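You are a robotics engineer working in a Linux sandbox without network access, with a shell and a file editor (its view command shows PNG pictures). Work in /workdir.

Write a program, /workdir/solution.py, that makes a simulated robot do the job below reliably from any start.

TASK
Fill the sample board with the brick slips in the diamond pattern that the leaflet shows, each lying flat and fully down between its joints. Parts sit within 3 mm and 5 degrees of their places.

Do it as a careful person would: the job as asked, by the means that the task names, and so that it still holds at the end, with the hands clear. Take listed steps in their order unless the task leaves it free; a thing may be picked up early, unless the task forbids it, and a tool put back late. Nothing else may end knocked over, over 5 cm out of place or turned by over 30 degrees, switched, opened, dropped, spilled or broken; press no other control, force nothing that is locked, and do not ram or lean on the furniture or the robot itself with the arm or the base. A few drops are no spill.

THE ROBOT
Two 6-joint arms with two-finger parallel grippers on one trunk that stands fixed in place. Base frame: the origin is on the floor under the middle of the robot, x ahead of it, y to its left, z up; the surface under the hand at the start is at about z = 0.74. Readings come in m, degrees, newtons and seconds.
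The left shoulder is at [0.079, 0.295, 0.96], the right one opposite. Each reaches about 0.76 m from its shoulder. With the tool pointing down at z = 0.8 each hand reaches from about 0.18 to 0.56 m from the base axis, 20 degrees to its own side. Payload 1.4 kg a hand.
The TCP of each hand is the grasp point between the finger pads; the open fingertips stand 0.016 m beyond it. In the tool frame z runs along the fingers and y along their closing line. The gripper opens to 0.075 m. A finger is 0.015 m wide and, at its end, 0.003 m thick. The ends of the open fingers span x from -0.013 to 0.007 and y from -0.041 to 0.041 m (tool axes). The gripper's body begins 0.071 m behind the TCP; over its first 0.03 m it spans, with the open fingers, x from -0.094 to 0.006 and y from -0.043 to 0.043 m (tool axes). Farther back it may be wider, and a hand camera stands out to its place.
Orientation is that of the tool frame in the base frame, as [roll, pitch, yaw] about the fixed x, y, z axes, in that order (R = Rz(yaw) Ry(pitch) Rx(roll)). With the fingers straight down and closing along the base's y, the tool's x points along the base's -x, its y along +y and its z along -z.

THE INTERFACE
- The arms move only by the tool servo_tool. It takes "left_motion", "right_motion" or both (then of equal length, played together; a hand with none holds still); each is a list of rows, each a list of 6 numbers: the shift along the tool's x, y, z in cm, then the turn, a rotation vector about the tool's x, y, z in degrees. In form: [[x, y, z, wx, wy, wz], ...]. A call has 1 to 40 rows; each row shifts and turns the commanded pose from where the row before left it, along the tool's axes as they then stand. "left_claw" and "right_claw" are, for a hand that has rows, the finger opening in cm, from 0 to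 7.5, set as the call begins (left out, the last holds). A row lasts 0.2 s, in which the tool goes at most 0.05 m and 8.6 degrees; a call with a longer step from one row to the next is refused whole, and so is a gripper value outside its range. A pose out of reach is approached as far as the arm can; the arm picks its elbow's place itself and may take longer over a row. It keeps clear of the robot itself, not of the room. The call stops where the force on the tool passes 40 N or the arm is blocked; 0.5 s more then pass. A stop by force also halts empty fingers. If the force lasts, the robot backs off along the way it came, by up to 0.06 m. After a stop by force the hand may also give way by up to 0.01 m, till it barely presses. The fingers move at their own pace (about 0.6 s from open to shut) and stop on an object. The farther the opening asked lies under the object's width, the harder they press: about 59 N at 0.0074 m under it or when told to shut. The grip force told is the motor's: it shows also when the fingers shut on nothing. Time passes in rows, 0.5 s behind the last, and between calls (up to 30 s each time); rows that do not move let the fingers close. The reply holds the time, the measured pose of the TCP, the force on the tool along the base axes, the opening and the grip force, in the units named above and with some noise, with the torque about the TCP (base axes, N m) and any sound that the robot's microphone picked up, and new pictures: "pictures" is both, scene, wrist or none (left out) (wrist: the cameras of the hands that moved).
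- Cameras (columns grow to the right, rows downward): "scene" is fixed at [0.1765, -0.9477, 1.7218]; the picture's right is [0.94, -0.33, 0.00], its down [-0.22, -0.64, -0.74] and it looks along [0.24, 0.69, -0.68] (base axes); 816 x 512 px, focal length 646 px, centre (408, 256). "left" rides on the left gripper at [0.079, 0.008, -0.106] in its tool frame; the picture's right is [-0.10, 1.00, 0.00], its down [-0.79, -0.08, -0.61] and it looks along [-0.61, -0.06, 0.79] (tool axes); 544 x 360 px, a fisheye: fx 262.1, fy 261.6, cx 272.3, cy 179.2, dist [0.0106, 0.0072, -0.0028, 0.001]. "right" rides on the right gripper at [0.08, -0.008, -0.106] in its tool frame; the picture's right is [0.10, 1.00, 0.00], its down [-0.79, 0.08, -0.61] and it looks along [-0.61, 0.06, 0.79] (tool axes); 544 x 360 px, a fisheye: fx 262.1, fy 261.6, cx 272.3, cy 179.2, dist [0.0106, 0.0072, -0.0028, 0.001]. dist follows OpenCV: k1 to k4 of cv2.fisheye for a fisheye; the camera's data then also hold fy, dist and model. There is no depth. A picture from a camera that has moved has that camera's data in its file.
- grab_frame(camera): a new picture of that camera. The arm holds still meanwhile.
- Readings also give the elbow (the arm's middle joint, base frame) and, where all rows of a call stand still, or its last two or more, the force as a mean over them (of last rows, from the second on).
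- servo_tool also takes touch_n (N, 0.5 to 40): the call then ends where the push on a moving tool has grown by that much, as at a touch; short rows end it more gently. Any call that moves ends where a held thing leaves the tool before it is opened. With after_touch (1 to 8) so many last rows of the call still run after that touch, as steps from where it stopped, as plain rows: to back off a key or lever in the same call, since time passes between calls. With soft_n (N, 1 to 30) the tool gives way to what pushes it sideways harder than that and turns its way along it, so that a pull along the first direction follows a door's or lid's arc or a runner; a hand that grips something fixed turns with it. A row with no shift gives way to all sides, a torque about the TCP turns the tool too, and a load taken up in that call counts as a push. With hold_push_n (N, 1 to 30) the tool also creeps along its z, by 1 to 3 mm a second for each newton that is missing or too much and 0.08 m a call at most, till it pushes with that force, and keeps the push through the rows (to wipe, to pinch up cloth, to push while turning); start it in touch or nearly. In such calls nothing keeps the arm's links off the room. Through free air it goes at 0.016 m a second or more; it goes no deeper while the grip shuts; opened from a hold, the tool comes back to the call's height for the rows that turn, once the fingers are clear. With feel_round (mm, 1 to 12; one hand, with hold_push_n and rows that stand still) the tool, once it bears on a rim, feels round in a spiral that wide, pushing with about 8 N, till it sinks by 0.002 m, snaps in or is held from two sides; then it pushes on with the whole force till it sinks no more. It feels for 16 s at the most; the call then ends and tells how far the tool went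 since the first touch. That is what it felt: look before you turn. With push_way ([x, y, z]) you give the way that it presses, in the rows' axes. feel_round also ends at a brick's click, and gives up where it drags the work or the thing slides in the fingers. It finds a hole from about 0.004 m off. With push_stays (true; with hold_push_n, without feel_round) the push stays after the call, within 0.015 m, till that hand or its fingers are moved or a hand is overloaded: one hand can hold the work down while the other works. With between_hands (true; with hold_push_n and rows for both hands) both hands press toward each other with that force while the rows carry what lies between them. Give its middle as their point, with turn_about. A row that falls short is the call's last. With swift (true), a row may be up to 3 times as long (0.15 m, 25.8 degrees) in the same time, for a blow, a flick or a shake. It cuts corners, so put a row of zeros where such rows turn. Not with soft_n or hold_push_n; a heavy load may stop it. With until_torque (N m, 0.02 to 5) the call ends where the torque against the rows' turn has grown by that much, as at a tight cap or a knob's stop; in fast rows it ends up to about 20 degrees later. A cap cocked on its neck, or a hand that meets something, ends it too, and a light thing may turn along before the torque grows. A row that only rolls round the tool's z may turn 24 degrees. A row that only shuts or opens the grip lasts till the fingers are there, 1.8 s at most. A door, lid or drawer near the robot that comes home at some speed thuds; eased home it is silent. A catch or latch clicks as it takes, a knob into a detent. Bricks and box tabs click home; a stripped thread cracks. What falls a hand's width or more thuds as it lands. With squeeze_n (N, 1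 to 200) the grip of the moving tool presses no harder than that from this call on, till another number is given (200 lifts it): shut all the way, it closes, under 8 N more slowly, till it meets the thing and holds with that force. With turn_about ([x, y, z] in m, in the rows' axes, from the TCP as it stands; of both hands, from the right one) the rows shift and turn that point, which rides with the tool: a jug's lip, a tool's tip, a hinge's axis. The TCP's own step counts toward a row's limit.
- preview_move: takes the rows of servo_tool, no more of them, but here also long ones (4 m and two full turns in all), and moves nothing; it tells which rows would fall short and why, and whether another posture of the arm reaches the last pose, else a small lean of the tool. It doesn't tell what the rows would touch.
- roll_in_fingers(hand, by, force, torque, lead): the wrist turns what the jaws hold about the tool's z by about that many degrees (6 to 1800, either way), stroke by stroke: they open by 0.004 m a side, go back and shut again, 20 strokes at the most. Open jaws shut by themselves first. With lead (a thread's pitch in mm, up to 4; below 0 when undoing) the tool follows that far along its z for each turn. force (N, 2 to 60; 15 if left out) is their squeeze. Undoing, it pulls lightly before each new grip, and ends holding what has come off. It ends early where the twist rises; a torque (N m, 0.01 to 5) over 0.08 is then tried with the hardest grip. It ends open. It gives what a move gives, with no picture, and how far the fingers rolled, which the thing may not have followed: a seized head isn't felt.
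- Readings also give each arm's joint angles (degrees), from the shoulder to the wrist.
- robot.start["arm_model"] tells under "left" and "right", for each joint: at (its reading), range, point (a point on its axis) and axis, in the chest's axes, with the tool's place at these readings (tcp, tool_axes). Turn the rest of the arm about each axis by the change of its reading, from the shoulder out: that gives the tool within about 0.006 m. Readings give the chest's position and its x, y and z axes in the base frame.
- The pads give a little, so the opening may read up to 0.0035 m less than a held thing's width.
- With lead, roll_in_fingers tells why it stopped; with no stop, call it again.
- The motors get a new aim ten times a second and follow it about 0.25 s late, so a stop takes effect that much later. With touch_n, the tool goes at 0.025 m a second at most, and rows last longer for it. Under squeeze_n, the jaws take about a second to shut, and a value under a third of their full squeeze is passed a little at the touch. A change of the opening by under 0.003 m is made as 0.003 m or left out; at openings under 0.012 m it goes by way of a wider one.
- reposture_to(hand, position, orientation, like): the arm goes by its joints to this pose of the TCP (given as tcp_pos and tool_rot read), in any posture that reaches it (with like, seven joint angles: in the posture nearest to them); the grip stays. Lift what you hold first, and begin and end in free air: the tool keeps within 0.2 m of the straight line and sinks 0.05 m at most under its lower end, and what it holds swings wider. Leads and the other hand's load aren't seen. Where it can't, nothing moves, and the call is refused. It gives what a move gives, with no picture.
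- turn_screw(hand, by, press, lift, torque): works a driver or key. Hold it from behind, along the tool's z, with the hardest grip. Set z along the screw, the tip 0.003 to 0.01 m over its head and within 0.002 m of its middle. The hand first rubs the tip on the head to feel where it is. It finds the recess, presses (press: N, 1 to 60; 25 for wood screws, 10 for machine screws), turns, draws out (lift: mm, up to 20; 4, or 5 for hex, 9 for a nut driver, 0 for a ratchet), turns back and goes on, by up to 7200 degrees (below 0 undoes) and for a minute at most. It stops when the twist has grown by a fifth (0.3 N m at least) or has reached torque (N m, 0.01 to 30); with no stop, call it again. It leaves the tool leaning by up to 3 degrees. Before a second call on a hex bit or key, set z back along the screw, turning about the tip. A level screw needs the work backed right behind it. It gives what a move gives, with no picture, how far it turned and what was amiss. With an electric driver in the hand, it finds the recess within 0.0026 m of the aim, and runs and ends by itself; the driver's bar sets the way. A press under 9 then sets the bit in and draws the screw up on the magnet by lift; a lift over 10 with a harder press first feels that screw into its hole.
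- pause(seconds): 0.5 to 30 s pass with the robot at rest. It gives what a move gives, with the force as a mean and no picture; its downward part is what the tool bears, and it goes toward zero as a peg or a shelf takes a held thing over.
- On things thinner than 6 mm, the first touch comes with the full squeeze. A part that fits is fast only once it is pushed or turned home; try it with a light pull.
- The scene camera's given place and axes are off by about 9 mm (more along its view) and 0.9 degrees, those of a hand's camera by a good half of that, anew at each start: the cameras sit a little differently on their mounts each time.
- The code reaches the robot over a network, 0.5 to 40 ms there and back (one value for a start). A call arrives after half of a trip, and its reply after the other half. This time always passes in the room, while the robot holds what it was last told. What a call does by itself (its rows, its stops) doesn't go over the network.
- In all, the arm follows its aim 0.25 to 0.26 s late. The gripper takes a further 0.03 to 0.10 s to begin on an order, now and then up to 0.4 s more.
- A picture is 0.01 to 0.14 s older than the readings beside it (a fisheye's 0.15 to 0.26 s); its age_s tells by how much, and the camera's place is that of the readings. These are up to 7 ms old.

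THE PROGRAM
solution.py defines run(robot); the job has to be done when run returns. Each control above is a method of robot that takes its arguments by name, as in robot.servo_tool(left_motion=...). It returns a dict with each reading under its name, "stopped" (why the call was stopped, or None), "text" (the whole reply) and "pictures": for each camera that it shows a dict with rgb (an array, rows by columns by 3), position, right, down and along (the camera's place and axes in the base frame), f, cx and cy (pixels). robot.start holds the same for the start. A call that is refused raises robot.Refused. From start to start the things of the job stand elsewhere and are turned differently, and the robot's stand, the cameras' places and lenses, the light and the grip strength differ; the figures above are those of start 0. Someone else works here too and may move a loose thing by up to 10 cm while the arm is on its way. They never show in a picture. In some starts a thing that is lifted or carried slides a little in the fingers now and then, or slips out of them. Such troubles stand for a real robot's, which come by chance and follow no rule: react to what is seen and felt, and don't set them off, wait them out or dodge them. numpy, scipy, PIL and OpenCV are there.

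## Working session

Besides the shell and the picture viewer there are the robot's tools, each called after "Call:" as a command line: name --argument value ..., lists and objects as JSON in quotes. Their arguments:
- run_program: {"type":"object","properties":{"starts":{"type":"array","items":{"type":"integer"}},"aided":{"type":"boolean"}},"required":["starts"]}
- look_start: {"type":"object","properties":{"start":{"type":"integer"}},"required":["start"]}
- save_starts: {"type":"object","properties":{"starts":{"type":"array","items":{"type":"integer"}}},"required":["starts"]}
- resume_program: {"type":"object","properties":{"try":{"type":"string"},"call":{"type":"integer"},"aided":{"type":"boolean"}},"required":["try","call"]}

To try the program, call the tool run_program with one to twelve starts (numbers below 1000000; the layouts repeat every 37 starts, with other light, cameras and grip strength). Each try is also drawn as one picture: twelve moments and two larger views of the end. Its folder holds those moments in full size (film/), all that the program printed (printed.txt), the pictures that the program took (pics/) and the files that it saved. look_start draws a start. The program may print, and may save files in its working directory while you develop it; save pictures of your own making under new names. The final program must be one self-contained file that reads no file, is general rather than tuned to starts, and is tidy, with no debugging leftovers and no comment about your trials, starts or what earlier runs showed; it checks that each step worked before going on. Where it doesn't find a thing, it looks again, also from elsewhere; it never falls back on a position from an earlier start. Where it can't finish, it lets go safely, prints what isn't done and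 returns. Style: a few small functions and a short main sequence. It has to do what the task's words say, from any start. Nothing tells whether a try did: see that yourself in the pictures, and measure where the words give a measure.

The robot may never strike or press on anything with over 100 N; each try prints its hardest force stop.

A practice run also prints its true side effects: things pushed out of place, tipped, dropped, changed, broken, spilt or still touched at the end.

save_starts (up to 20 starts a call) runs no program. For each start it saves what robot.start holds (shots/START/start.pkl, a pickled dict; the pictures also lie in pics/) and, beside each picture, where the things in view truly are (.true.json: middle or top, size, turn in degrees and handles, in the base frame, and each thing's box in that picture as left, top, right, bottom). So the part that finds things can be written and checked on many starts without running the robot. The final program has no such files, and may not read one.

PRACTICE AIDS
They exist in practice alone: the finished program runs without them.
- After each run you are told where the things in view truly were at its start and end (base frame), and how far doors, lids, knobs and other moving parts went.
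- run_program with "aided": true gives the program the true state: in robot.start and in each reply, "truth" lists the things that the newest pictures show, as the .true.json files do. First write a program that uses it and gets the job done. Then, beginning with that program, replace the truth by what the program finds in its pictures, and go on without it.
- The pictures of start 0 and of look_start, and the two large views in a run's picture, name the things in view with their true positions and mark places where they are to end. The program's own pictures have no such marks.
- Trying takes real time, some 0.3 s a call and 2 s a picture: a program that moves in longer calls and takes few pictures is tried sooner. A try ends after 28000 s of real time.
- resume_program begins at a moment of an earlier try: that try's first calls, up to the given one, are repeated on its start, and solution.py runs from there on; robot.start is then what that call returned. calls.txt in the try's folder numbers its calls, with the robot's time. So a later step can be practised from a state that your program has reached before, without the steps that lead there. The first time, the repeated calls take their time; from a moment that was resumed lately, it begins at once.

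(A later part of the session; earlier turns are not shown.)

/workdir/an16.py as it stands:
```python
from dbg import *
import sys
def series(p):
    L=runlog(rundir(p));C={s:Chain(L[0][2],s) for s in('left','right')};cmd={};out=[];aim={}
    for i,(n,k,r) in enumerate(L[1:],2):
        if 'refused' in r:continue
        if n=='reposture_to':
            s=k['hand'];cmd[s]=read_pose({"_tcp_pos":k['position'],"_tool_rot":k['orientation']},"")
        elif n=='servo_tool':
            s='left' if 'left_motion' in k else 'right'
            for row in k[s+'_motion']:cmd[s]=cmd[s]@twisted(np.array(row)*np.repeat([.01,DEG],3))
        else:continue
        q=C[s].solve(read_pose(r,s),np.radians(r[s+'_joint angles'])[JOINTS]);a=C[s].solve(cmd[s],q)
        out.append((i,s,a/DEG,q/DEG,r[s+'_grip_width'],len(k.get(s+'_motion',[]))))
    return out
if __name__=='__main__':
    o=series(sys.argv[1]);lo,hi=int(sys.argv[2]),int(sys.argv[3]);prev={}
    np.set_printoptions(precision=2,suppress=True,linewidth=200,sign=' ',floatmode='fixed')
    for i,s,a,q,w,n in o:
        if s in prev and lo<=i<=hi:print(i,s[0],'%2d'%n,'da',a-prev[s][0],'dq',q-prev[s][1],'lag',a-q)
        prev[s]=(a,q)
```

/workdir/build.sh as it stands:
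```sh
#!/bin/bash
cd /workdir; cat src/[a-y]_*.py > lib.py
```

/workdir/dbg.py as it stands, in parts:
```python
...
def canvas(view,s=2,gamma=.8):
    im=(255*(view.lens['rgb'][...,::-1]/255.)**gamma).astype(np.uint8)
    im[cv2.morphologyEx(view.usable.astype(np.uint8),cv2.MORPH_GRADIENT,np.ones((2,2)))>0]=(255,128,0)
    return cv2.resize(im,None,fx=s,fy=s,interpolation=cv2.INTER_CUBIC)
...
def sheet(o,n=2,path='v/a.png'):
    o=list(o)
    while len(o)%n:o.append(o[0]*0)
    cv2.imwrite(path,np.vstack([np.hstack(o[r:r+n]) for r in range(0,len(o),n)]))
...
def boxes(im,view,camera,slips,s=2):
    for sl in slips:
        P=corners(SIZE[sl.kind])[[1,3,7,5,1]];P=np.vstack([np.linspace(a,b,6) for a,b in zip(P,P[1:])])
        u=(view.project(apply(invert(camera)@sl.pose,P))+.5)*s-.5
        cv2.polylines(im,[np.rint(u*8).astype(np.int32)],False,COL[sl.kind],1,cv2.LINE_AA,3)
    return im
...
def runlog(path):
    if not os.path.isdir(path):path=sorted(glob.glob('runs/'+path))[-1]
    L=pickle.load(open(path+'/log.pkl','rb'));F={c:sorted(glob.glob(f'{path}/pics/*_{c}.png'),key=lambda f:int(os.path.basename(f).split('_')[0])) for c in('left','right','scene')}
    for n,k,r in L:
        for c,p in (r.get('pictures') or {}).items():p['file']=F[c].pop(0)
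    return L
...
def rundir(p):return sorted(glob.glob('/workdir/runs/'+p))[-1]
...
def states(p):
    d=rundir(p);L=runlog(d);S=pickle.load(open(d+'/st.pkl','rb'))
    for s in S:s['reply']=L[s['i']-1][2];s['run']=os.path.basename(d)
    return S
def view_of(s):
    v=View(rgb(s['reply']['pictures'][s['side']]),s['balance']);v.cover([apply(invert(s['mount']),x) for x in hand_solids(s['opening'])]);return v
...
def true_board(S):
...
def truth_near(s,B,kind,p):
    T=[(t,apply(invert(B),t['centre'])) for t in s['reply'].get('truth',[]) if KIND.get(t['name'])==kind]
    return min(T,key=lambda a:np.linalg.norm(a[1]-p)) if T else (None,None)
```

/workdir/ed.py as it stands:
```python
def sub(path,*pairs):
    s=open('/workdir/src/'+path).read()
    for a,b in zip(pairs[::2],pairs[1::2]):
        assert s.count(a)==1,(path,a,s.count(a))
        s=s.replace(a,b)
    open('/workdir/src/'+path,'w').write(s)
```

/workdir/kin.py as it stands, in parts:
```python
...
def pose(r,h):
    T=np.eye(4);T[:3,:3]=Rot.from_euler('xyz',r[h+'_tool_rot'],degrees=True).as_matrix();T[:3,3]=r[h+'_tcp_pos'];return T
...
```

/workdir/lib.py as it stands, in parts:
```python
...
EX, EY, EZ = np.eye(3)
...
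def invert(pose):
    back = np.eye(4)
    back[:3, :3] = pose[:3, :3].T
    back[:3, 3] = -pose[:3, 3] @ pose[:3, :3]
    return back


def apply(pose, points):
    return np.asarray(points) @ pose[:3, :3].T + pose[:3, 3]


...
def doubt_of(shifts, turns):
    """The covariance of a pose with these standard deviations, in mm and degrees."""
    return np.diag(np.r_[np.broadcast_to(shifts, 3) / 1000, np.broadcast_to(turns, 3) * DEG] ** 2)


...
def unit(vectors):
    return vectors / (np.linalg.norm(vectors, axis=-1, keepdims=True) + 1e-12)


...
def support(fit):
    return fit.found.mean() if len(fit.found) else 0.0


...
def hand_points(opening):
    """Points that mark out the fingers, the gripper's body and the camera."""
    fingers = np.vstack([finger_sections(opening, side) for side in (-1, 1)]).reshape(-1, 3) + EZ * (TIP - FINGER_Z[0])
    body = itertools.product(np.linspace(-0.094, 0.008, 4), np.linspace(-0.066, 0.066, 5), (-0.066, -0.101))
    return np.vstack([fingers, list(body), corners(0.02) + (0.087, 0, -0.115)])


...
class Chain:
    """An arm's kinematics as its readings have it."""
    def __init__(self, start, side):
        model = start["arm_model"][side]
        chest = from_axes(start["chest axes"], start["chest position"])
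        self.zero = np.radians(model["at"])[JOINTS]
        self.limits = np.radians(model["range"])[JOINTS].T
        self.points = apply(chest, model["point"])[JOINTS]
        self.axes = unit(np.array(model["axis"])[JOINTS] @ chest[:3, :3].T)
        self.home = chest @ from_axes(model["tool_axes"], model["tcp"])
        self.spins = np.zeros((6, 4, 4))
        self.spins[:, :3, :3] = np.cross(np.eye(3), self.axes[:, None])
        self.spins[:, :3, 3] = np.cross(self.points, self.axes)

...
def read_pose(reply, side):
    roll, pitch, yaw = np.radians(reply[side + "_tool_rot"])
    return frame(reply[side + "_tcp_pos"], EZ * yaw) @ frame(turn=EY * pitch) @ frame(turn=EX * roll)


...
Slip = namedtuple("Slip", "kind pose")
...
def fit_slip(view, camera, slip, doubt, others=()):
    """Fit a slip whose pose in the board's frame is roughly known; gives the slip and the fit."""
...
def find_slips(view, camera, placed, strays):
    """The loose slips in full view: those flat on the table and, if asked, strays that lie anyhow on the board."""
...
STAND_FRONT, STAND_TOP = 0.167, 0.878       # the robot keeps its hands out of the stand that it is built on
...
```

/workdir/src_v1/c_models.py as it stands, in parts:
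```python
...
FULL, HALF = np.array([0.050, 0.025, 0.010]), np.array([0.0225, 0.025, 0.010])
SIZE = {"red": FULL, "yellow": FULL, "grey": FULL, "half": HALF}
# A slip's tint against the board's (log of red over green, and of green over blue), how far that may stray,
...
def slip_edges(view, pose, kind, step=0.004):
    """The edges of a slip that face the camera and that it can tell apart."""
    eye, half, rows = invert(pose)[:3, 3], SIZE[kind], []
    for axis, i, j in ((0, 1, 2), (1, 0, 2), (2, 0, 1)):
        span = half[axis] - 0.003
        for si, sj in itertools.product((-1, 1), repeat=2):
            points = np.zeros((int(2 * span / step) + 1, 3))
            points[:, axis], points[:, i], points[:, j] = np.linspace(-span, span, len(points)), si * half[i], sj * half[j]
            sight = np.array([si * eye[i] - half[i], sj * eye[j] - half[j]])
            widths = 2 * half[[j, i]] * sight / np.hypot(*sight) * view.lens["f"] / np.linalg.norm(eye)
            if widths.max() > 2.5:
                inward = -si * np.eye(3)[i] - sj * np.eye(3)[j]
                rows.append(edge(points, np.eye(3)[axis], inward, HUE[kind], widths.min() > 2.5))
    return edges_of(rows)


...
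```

View /workdir/v/a.png

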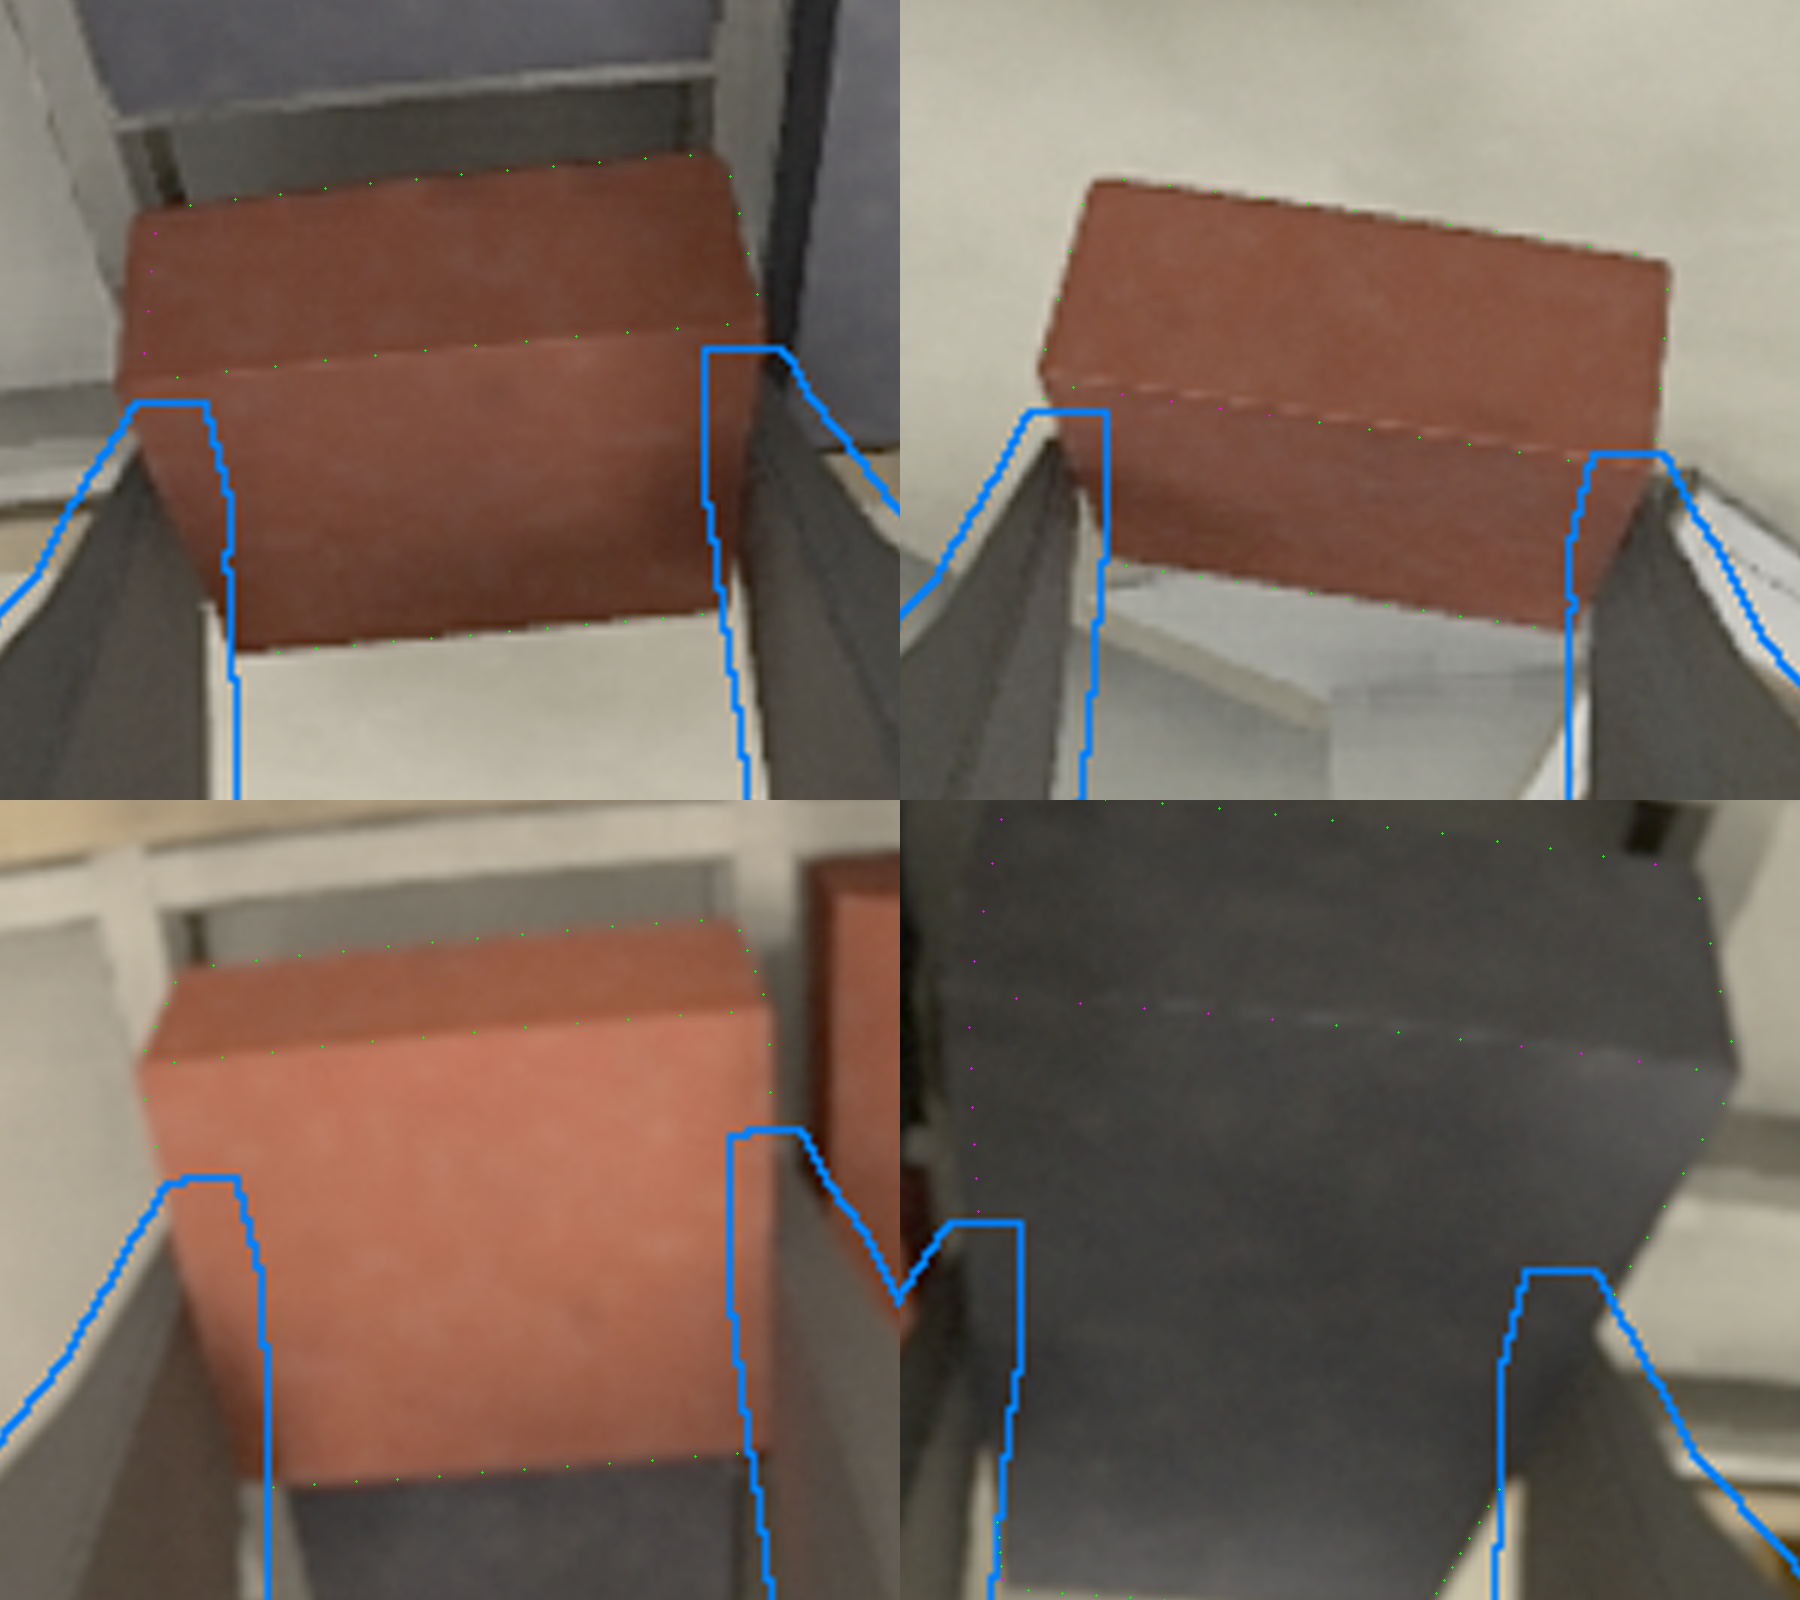

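```bash
cd /workdir && cat > /tmp/e.py <<'E'
from ed import sub
sub('c_models.py','''    eye, half, rows = invert(pose)[:3, 3], SIZE[kind], []
''','''    eye, half, rows = invert(pose)[:3, 3], SIZE[kind] - BEVEL, []
''','''            points = np.zeros((int(2 * span / step) + 1, 3))
''','''            points = np.zeros((int(2 * np.sqrt(span * REF) / step) + 1, 3))
''','''SIZE = {''','''BEVEL = 0.0003
REF = 0.03
SIZE = {''')
E
python /tmp/e.py; ./build.sh; cat > ev3.py <<'E'
from dbg import *
import sys,lib
np.set_printoptions(precision=1,suppress=True,linewidth=200,sign=' ',floatmode='fixed')
def load_chains(runs):
    G=[]
    for p in runs:
        S=states(p);B=true_board(S);prev=None
        for s in S:
            if s['who']=='regard':
                s['v']=view_of(s);s['B']=B
                if prev is None or prev['who']!='regard':G.append([])
                G[-1].append(s)
            prev=s
    return G
def simple(spreads,bonus=.1,floor=.6):
    def f(v,cam,mount,h):
        turn=np.kron(np.eye(2),h.pose[:3,:3])
        fits=[fit_slip(v,cam,Slip(h.kind,cam@invert(mount)@h.pose),turn.T@doubt_of(*sp)@turn)[1] for sp in spreads]
        fit=max(enumerate(fits),key=lambda a:support(a[1])-bonus*a[0])[1]
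        return (Slip(h.kind,mount@fit.pose) if support(fit)>floor else h),support(fit)
    return f
def bench(G,f,show=0,name=''):
    R=[];sup=[]
    for g in G:
        h=Slip(*g[0]['held'])
        for s in g:
            h,su=f(s['v'],s['cam'],s['mount'],h);sup.append(su)
            hand=s['cam']@invert(s['mount']);p=(hand@h.pose)[:3,3]
            if abs(p[1])>.17 or p[2]>.025:continue
            t,c=truth_near(s,s['B'],h.kind,p)
            if t is None:continue
            e=(p-c)*1e3;ax=unit(hand[:3,0]*(1,1,0));e=np.r_[e@ax,e@np.cross(EZ,ax),e[2]];R.append(e)
            if show and np.hypot(*e[:2])>show:print('   ',s['run'][-7:],s['i'],h.kind,'lean %3.0f'%np.degrees(np.arcsin(hand[2,0])),'%.2f'%su,e)
    R=np.array(R);d=np.hypot(*R[:,:2].T)
    print(name,len(R),'mean',R.mean(0),'sd',R.std(0),'>1.5:',(d>1.5).sum(),'>2.5:',(d>2.5).sum(),'sup %.3f'%np.mean(sup),'low',(np.array(sup)<.65).sum(),flush=True)
if __name__=='__main__':
    G=load_chains(['010*','012_start4','012_start19'])
    for bev in(0,.0003,.0006):
        lib.BEVEL=bev
        bench(G,simple((((3,1,1.5),(3,2,1)),((10,1,5),(3,12,1)))),2,'bevel %g'%bev)
E
time python ev3.py
```

```text
    start19 251 grey lean -25 0.66 [-2.8  0.3 -2.4]
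    start19 262 grey lean -25 0.64 [-4.8 -0.4 -3.9]
bevel 0 59 mean [-0.6  0.1 -2.0] sd [ 0.8  0.6  0.9] >1.5: 9 >2.5: 2 sup 0.899 low 3
    start19 262 grey lean -25 0.70 [-2.1  0.2 -1.7]
bevel 0.0003 58 mean [ 0.3  0.1 -0.6] sd [ 0.6  0.6  0.9] >1.5: 3 >2.5: 0 sup 0.913 low 2
    _start3 145 half lean -11 0.98 [ 2.5  0.9  0.9]
    _start3 165 half lean   2 1.00 [ 1.9 -1.3  1.6]
    _start4 434 half lean -33 0.80 [ 2.2  0.9  0.3]
    _start4 442 half lean -32 0.89 [ 2.1  0.2  0.1]
    _start4 446 half lean -33 0.91 [ 2.6  0.3 -0.3]
    _start4 458 half lean -33 0.76 [ 2.6  0.7 -0.4]
bevel 0.0006 57 mean [ 1.2  0.1  0.7] sd [ 0.6  0.7  1.0] >1.5: 22 >2.5: 3 sup 0.921 low 2
real	0m22.265s
user	0m20.629s
sys	0m1.456s
```

```bash
cd /workdir && cat > t.py <<'E'
from dbg import *
L=runlog(rundir('012_start19'))
for i in (229,231,344,346,460):
    n,k,r=L[i-1];print(i,n,len(k.get('right_motion',[])),r['stopped'],r['t'],'|',r['text'][:700]);print()
E
python t.py; awk '($1>=228 && $1<=238)||($1>=343 && $1<=351)||($1>=446 && $1<=463)' runs/012_start19/trace.txt | cut -c1-200
```

```text
229 servo_tool 8 None 390.4 | t: 390.4
left_tcp_pos: [0.2977, 0.4279, 0.937]
left_tool_rot: [-179.1, -0.6, 93.9]
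left_ft_force: [0.9, -0.2, 0.4]
left_ft_torque: [0.06, -0.01, -0.01]
left_grip_width: 0.0572
left_grip_force: 0.0
left_joint angles: [-18.7, -2.2, 0.0, 116.7, 66.2, 90.8, -104.8]
left_elbow: [0.0691, 0.303, 1.224]
right_tcp_pos: [0.2772, -0.2373, 0.8143]
right_tool_rot: [-178.0, 22.7, -94.1]
right_ft_force: [1.0, 1.2, -2.8]
right_ft_torque: [0.01, -0.02, -0.02]
right_grip_width: 0.0494
right_grip_force: 56.7
right_joint angles: [10.7, -1.5, 0.0, 146.4, 26.9, 68.7, -73.2]
right_elbow: [0.073, -0.298, 1.2239]
right joints allow a turn about the tool's z of: [210.0, -40.0]
chest position: [0.0001, -0.0, 0.9597]
c

231 servo_tool 19 stopped in row 7 (right hand): the held thing left the tool; the commanded pose is now the measured one 392.4 | t: 392.4
left_tcp_pos: [0.2976, 0.4279, 0.9369]
left_tool_rot: [-179.1, -0.6, 93.9]
left_ft_force: [0.7, 0.8, -0.4]
left_ft_torque: [0.05, -0.02, 0.01]
left_grip_width: 0.0572
left_grip_force: 0.1
left_joint angles: [-18.7, -2.2, 0.0, 116.7, 66.2, 90.8, -104.8]
left_elbow: [0.0691, 0.303, 1.224]
right_tcp_pos: [0.3625, -0.1233, 0.8409]
right_tool_rot: [-176.9, 22.3, -91.7]
right_ft_force: [-2.9, -2.3, -0.3]
right_ft_torque: [0.02, -0.02, 0.0]
right_grip_width: 0.0
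right_grip_force: 32.0
right_joint angles: [27.9, 16.9, 0.0, 117.7, 31.2, 72.4, -57.6]
right_elbow: [0.1458, -0.2549, 1.2131]
right joints allow a turn about the tool's z of: [180.0, -60.0]
chest position: [0.0001, -0.0, 0.9597]
ch

344 servo_tool 8 None 655.5 | t: 655.5
left_tcp_pos: [0.3008, 0.4251, 0.9354]
left_tool_rot: [-179.1, -0.6, 93.6]
left_ft_force: [1.1, -0.4, -0.9]
left_ft_torque: [0.02, 0.01, 0.01]
left_grip_width: 0.0
left_grip_force: 44.0
left_joint angles: [-17.9, -1.7, 0.0, 116.6, 65.8, 90.8, -104.3]
left_elbow: [0.072, 0.304, 1.2239]
right_tcp_pos: [0.2764, -0.3954, 0.8097]
right_tool_rot: [-178.2, -2.0, -119.2]
right_ft_force: [0.1, 0.6, -3.4]
right_ft_torque: [-0.03, -0.03, -0.01]
right_grip_width: 0.0494
right_grip_force: 57.1
right_joint angles: [-11.8, 7.9, 0.0, 139.3, 31.7, 92.5, -72.6]
right_elbow: [0.1149, -0.3119, 1.2211]
right joints allow a turn about the tool's z of: [210.0, -40.0]
chest position: [0.0001, -0.0, 0.9597]

346 servo_tool 23 stopped in row 8 (right hand): the held thing left the tool; the commanded pose is now the measured one 657.6 | t: 657.6
left_tcp_pos: [0.3009, 0.4251, 0.9351]
left_tool_rot: [-179.1, -0.6, 93.6]
left_ft_force: [1.4, -0.5, 0.1]
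left_ft_torque: [0.0, 0.0, 0.03]
left_grip_width: 0.0
left_grip_force: 44.2
left_joint angles: [-17.9, -1.7, 0.0, 116.6, 65.9, 90.8, -104.3]
left_elbow: [0.072, 0.304, 1.2239]
right_tcp_pos: [0.2917, -0.2425, 0.8198]
right_tool_rot: [-177.1, -1.4, -97.9]
right_ft_force: [-1.6, -2.1, -0.4]
right_ft_torque: [-0.03, 0.01, 0.03]
right_grip_width: 0.0
right_grip_force: 28.0
right_joint angles: [24.8, 8.4, 0.0, 135.5, 34.5, 92.7, -57.3]
right_elbow: [0.1131, -0.2749, 1.221]
right joints allow a turn about the tool's z of: [190.0, -60.0]
chest position: [0.0001, -0.0, 0.9597]
chest ax

460 servo_tool 24 stopped in row 9 (right hand): the arm was blocked (arm near the robot's body); the commanded pose is now the measured one 905.1 | t: 905.1
left_tcp_pos: [0.3018, 0.4209, 0.9405]
left_tool_rot: [179.5, -0.2, 94.0]
left_ft_force: [0.7, -0.2, 0.4]
left_ft_torque: [-0.02, 0.03, 0.0]
left_grip_width: 0.0564
left_grip_force: 0.0
left_joint angles: [-17.4, -3.1, 0.0, 116.7, 65.9, 90.1, -103.4]
left_elbow: [0.0658, 0.3021, 1.2239]
right_tcp_pos: [0.2219, -0.3285, 0.803]
right_tool_rot: [177.5, 16.4, 96.1]
right_ft_force: [-0.8, 0.0, -0.5]
right_ft_torque: [-0.01, 0.01, -0.05]
right_grip_width: 0.0664
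right_grip_force: 0.0
right_joint angles: [-9.1, -13.1, 0.0, 158.9, 27.3, 105.2, 73.6]
right_elbow: [0.021, -0.294, 1.217]
right joints allow a turn about the tool's z of: [10.0, -170.0]
chest position: [0.0001, -0.0, 0.9597]
ches

228 width 0.049 56.700
229   go [-1.8 -1.2 -0.7 -0.1  0.6 -0.1] [1.0, 1.2, -2.8]
230 held False 0.671 70 [-2.4 -0.2 -0.9 -0.1 -0.1  0.2]
230 board 0.709 189 [-1.2 -1.9 -0.2 -0.1  0.1 -0. ]
230 setting [   0.     0.     0.    -0.6 -180.     0. ] [ -1.2   0.2  16.9 175.9  -0.3 -37.6]
231 STOPPED stopped in row 7 (right hand): the held thing left the tool; the commanded pose is now the measured one
232 GONE
234   go [ 3.4  1.5  1.8  0.1 -0.5  0. ] [0.6, 0.5, -0.2]
236 board 0.940 133 [ 0.4 -2.1 -3.8 -0.4 -0.2  0.2]
236 scan 7 [('grey', -3, -236, -13, 0, 0, 85)]
236 CHOSE grey 2 0.440 ('Carry', False, 'right', array([  -2.5, -235.7,  -12.9,   -0.1,   -0.1,   84.7]))
238 board 0.707 314 [-2.5  2.4  1.5  0.3 -0.   0.6]
238 scan 7 [('grey', -2, -234, -14, 1, -1, 85)]
238 CHOSE grey 2 0.438 ('Carry', False, 'right', array([  -1.7, -234.4,  -14.2,    0.5,   -0.8,   85.2]))
343 width 0.049 57.100
344   go [-3.   0.9 -3.3  0.1  0.6 -0. ] [0.1, 0.6, -3.4]
345 held False 0.838 68 [-0.3  0.1 -1.  -0.2  1.2 -0.1]
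345 board 0.000 0 [-0. -0.  0.  0.  0.  0.]
345 setting [ 0.   0.   0.  -5.  44.6  0. ] [  0.7  -0.1  14.  179.8   0.1   1.9]
346 STOPPED stopped in row 8 (right hand): the held thing left the tool; the commanded pose is now the measured one
347 GONE
349   go [ 2.5  0.9  2.4  0.2 -0.3  0.1] [0.4, -0.1, -1.7]
351 board 0.926 94 [-2.1 -1.2 -2.2 -0.2  0.6  0.1]
351 scan 5 []
351 CHOSE half 3 -0.103 ('Carry', False, 'right', array([  51.4, -381.9,  -13.3,    0. ,    0.1,   90.4]))
446 board 0.000 0 [-0. -0.  0.  0.  0.  0.]
446 scan 3 [('red', -65, -409, -13, 0, 0, 90), ('grey', -5, -349, -13, 0, 0, 89)]
446 CHOSE red 4 3.214 ('Carry', False, 'right', array([ -65.5, -409.2,  -12.5,    0. ,    0.2,   89.6]))
448 board 0.000 0 [-0. -0.  0.  0.  0.  0.]
448 scan 3 [('red', -65, -412, -12, 0, 0, 89)]
448 CHOSE red 4 3.213 ('Carry', False, 'right', array([ -65. , -412.3,  -12.5,   -0.4,    0.4,   89.1]))
449   go [-2.7  0.5  1.2  0.1  0.5  4.2] [-1.6, -0.8, 0.7]
450   go [-1.3 -1.4  1.7 -0.2  0.3  4.1] [-1.1, 0.2, 0.7]
451   go [-2.   0.1  2.1 -0.3  0.6  4.5] [0.1, -0.5, 1.3]
452   go [-2.6 -0.1  0.4 -0.1  0.6  4.1] [-0.4, 0.5, 0.0]
453   go [-1.7  0.3  0.8 -0.   0.6  3.9] [-1.2, 0.0, 0.4]
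454   go [-1.9 -0.1  0.8 -0.   0.6  3.7] [-0.1, 0.0, 0.5]
455   go [-3.1  0.5  1.6 -0.2  0.4  3.9] [-2.2, -0.7, 2.2]
455 NOPICK
457   go [-1.7 -2.1  0.2 -0.   0.7  3.4] [1.7, 0.1, -1.9]
459 board 0.000 6 [-0. -0.  0.  0.  0.  0.]
459 scan 3 [('red', -66, -410, -13, -1, 0, 91), ('grey', -5, -350, -12, 0, 0, 89)]
459 CHOSE red 4 3.216 ('Carry', False, 'right', array([ -66.3, -410.2,  -12.6,   -1. ,   -0.3,   90.7]))
460 STOPPED stopped in row 9 (right hand): the arm was blocked (arm near the robot's body); the commanded pose is now the measured one
461 board 0.000 0 [-0. -0.  0.  0.  0.  0.]
461 scan 3 [('red', -67, -412, -13, -1, 0, 91), ('grey', -4, -352, -13, 0, 0, 89)]
461 CHOSE red 4 3.217 ('Carry', False, 'right', array([ -66.8, -411.6,  -12.5,   -0.8,   -0.4,   90.6]))
463 board 0.000 0 [-0. -0.  0.  0.  0.  0.]
463 scan 3 [('red', -67, -412, -13, 0, 0, 90)]
463 CHOSE red 4 3.218 ('Carry', False, 'right', array([ -67.2, -411.8,  -12.8,   -0.4,    0.5,   90.2]))
```

```bash
cd /workdir && python an16.py 012_start19 436 466; cat > t.py <<'E'
from dbg import *
import re,collections
C=collections.Counter()
for p in('012_start19','012_start4','010*'):
  L=runlog(rundir(p))
  for i,(n,k,r) in enumerate(L,1):
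    for l in r['text'].split('\n'):
        if not re.match(r'(t:|left_|right_|chest|left joints|right joints|taken)',l):
            key=re.sub(r'[-\d.]+','#',l)[:150];C[key]+=1
            if p=='012_start19' and 436<i<462:print(i,l[:250])
for k,v in C.most_common(20):print(v,k)
L=runlog(rundir('012_start19'));print(L[0][2]['arm_model']['right']['range']);print(L[448][2].keys())
for i in range(440,460):
    r=L[i-1][2]
    if 'right_tcp_pos' in r:print(i,r['right_tcp_pos'],r['right_tool_rot'],r['right_joint angles'])
E
python t.py; awk '($1>=435 && $1<=446)' runs/012_start19/trace.txt | cut -c1-200
```

```text
458 right hand out of reach, approached as far as the arm can: row 11 (row 11: the arm would meet the robot's body; short by 0.004 m and 6.0 degrees)
460 stops so far: 1
460 stopped in row 9 (right hand): the arm was blocked (arm near the robot's body); the commanded pose is now the measured one
141 stops so far: #
2 stopped in row # (right hand): the held thing left the tool; the commanded pose is now the measured one
2 right hand out of reach, approached as far as the arm can: row # (row #: the arm would meet the robot's body; short by # m and # degrees)
1 stopped in row # (right hand): the arm was blocked (arm near the robot's body); the commanded pose is now the measured one
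[[-148.0, 173.0], [-88.0, 118.0], [0.0, 0.0], [2.0, 175.0], [-88.0, 88.0], [2.0, 178.0], [-118.0, 118.0]]
dict_keys(['stopped', 'text', 't', 'left_tcp_pos', 'left_tool_rot', 'left_ft_force', 'left_ft_torque', 'left_grip_width', 'left_grip_force', 'left_joint angles', 'left_elbow', 'right_tcp_pos', 'right_tool_rot', 'right_ft_force', 'right_ft_torque', 'right_grip_width', 'right_grip_force', 'right_joint angles', 'right_elbow', "right joints allow a turn about the tool's z of", 'chest position', 'chest axes', 'truth', 'pictures'])
440 [0.1829, -0.3755, 0.7833] [-179.7, -24.2, 156.2] [-28.1, 27.5, 0.0, 132.4, 44.2, 92.0, -3.9]
441 [0.1841, -0.3758, 0.7835] [-179.7, -24.1, 156.3] [-28.0, 27.6, 0.0, 132.3, 44.2, 92.1, -3.9]
442 [0.3106, -0.3617, 0.7529] [-178.9, -26.1, 155.9] [-16.5, 50.5, 0.0, 98.2, 57.3, 87.7, 6.9]
443 [0.3085, -0.3565, 0.8009] [-179.5, -26.3, 158.2] [-15.3, 43.3, 0.0, 98.5, 64.4, 87.7, 5.8]
444 [0.2957, -0.3739, 0.8204] [-179.7, -24.5, 154.8] [-19.7, 37.7, 0.0, 101.9, 64.7, 88.0, 5.1]
445 [0.2874, -0.3284, 0.8959] [-176.0, -17.3, -89.2] [16.3, -5.2, 0.0, 134.2, 51.7, 107.7, -75.0]
447 [0.267, -0.3648, 0.822] [177.6, 13.4, 92.9] [-19.1, -3.4, 0.0, 145.5, 30.6, 101.5, 67.0]
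449 [0.2527, -0.3609, 0.7957] [179.9, 14.2, 94.2] [-18.1, 0.3, 0.0, 149.8, 24.3, 103.1, 67.0]
450 [0.254, -0.3628, 0.7903] [179.7, 14.5, 94.1] [-18.2, 1.6, 0.0, 150.3, 22.1, 103.3, 66.9]
451 [0.2533, -0.3612, 0.7857] [-180.0, 14.6, 94.5] [-17.7, 2.8, 0.0, 150.7, 20.9, 103.5, 67.1]
452 [0.2527, -0.3614, 0.784] [180.0, 14.4, 94.1] [-18.0, 3.2, 0.0, 150.8, 20.6, 103.3, 67.3]
453 [0.2536, -0.361, 0.7843] [-180.0, 14.3, 93.9] [-17.9, 3.2, 0.0, 150.7, 20.7, 103.2, 67.6]
454 [0.2534, -0.3614, 0.7843] [180.0, 14.3, 93.7] [-18.0, 3.2, 0.0, 150.7, 20.7, 103.3, 67.6]
455 [0.2521, -0.3606, 0.7662] [179.8, 14.5, 93.9] [-17.9, 7.4, 0.0, 152.7, 14.3, 103.3, 67.6]
456 [0.2514, -0.3613, 0.7653] [180.0, 14.3, 93.7] [-18.1, 7.7, 0.0, 152.6, 14.2, 103.3, 67.6]
457 [0.25, -0.364, 0.8154] [-179.1, 14.3, 97.3] [-18.7, -3.7, 0.0, 147.6, 30.5, 103.2, 63.5]
458 [0.2223, -0.3441, 0.8344] [-167.5, 9.0, 151.2] [-6.2, -7.2, 0.0, 146.4, 37.4, 105.0, 23.2]
435 board 0.000 7 [-0. -0.  0.  0.  0.  0.]
435 scan 2 [('red', -141, -417, -12, 0, 0, 79)]
435 CHOSE red 4 8.144 ('Slide', False, 'right', array([-141. , -416.9,  -12. ,   -0. ,    0. ,   78.9]))
437   go [-1.2 -3.  -0.   0.9 -0.4  3. ] [-0.4, -0.3, 1.9]
438   go [-1.7 -1.6  1.5  1.3 -0.3  2.7] [-0.8, 0.0, 1.9]
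439   go [-2.3 -0.5  0.   1.2 -0.4  2.8] [-0.9, -0.1, 1.6]
440   go [-0.8 -1.8 -0.1  1.1 -0.7  2.6] [-1.0, 0.5, 0.3]
441   go [ 0.4 -2.1  0.1  1.  -0.8  2.7] [0.6, 0.2, -0.4]
442   go [-9.1  9.8  8.2  1.1  1.9  2.6] [-1.8, -0.8, 4.8]
443   go [-2.6  5.6 -2.   0.6 -0.1  2. ] [0.5, 0.6, -1.4]
446 board 0.000 0 [-0. -0.  0.  0.  0.  0.]
446 scan 3 [('red', -65, -409, -13, 0, 0, 90), ('grey', -5, -349, -13, 0, 0, 89)]
446 CHOSE red 4 3.214 ('Carry', False, 'right', array([ -65.5, -409.2,  -12.5,    0. ,    0.2,   89.6]))Traceback (most recent call last):
  File "/workdir/an16.py", line 17, in <module>
    o=series(sys.argv[1]);lo,hi=int(sys.argv[2]),int(sys.argv[3]);prev={}
  File "/workdir/an16.py", line 14, in series
    out.append((i,s,a/DEG,q/DEG,r[s+'_grip_width'],len(k.get(s+'_motion',[]))))
                    ~^~~~
TypeError: unsupported operand type(s) for /: 'NoneType' and 'float'
```

```bash
cd /workdir && cat > t.py <<'E'
from dbg import *
np.set_printoptions(precision=3,suppress=True,linewidth=200)
R=[]
for p in('012_start19','012_start4','010*','004_start19','006*','004_start17','004_start10'):
  try:L=runlog(rundir(p))
  except Exception as e:print(p,e);continue
  for i,(n,k,r) in enumerate(L,1):
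    if n!='servo_tool' or 'refused' in r:continue
    s='left' if 'left_motion' in k else 'right';c=Chain(L[0][2],s)
    T=read_pose(r,s);P=apply(T,hand_points(r[s+'_grip_width']));d=np.linalg.norm(P[:,:2]-c.points[0,:2],axis=1);j=d.argmin()
    gap=np.maximum(P[:,0]-STAND_FRONT,P[:,2]-STAND_TOP).min()
    msg=[l for l in r['text'].split('\n') if 'body' in l]
    if msg:print(p,i,len(k[s+'_motion']),'axis d %.3f'%d[j],P[j],'gap %.3f'%gap,r[s+'_joint angles'],r[s+'_tool_rot'],msg[0][-110:])
    else:R.append((d[j],p,i,P[j],gap,r[s+'_joint angles'][3]))
for x in sorted(R,key=lambda x:x[0])[:12]:print(x)
E
python t.py
```

```text
012_start19 432 17 axis d 0.088 [ 0.138 -0.342  0.954] gap -0.005 [-28.3, 19.4, 0.0, 129.7, 53.7, 92.3, -6.3] [179.6, -22.8, 158.6]  as far as the arm can: row 16 (row 16: the arm would meet the robot's body; short by 0.009 m and 6.0 degrees)
012_start19 458 30 axis d 0.059 [ 0.117 -0.285  0.914] gap 0.027 [-6.2, -7.2, 0.0, 146.4, 37.4, 105.0, 23.2] [-167.5, 9.0, 151.2]  as far as the arm can: row 11 (row 11: the arm would meet the robot's body; short by 0.004 m and 6.0 degrees)
012_start19 460 24 axis d 0.088 [ 0.148 -0.301  0.895] gap -0.016 [-9.1, -13.1, 0.0, 158.9, 27.3, 105.2, 73.6] [177.5, 16.4, 96.1] ow 9 (right hand): the arm was blocked (arm near the robot's body); the commanded pose is now the measured one
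004_start19 70 7 axis d 0.207 [0.232 0.184 0.974] gap -0.005 [61.3, 16.3, 0.0, 113.1, 58.5, 88.3, -47.1] [-173.0, -4.2, 71.4] ed as far as the arm can: row 5 (row 5: the arm would meet the robot's body; short by 0.015 m and 3.0 degrees)
006* too many values to unpack (expected 3)
(np.float64(0.05470371135151103), '012_start19', 396, array([0.115, 0.302, 0.949]), np.float64(0.011694292710921428), 139.0)
(np.float64(0.05588337136096807), '012_start19', 400, array([0.116, 0.304, 0.953]), np.float64(0.01033032782686516), 138.3)
(np.float64(0.05646646428875532), '012_start19', 401, array([0.116, 0.304, 0.923]), np.float64(0.010939849636893428), 140.4)
(np.float64(0.056872755599652554), '012_start19', 402, array([0.117, 0.305, 0.914]), np.float64(0.011239828850214961), 140.7)
(np.float64(0.07824058570098895), '012_start19', 269, array([ 0.119, -0.249,  0.943]), np.float64(0.005045148583783188), 134.9)
(np.float64(0.08261185536724483), '012_start19', 436, array([ 0.135, -0.334,  0.952]), np.float64(0.002011888241498061), 131.4)
(np.float64(0.08285358271281568), '012_start19', 439, array([ 0.136, -0.332,  0.914]), np.float64(0.0016202972163730234), 132.7)
(np.float64(0.08413271937780727), '012_start19', 440, array([ 0.137, -0.333,  0.914]), np.float64(0.0031863653205886633), 132.4)
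(np.float64(0.08433039410770467), '012_start19', 438, array([ 0.138, -0.333,  0.916]), np.float64(0.002187728175315512), 132.3)
(np.float64(0.08467893965473083), '012_start19', 437, array([ 0.138, -0.334,  0.922]), np.float64(0.0028061260610536265), 132.1)
(np.float64(0.08508974621166292), '012_start19', 441, array([ 0.138, -0.333,  0.914]), np.float64(0.004400393216087928), 132.3)
(np.float64(0.08708843276299326), '012_start19', 581, array([ 0.146, -0.287,  0.956]), np.float64(0.023008535357310067), 150.2)
```

```bash
cd /workdir && cat > t.py <<'E'
from dbg import *
o=[]
for p in('012_start4','012_start19'):
  for s in states(p):
    if s['who']=='scan' and s['i']<=26:
        v=view_of(s);sl=find_slips(v,s['cam'],[],False);o.append(boxes(canvas(v,1.5),v,s['cam'],sl,1.5))
sheet(o,2)
E
python t.py
```

```text
(no output)
```

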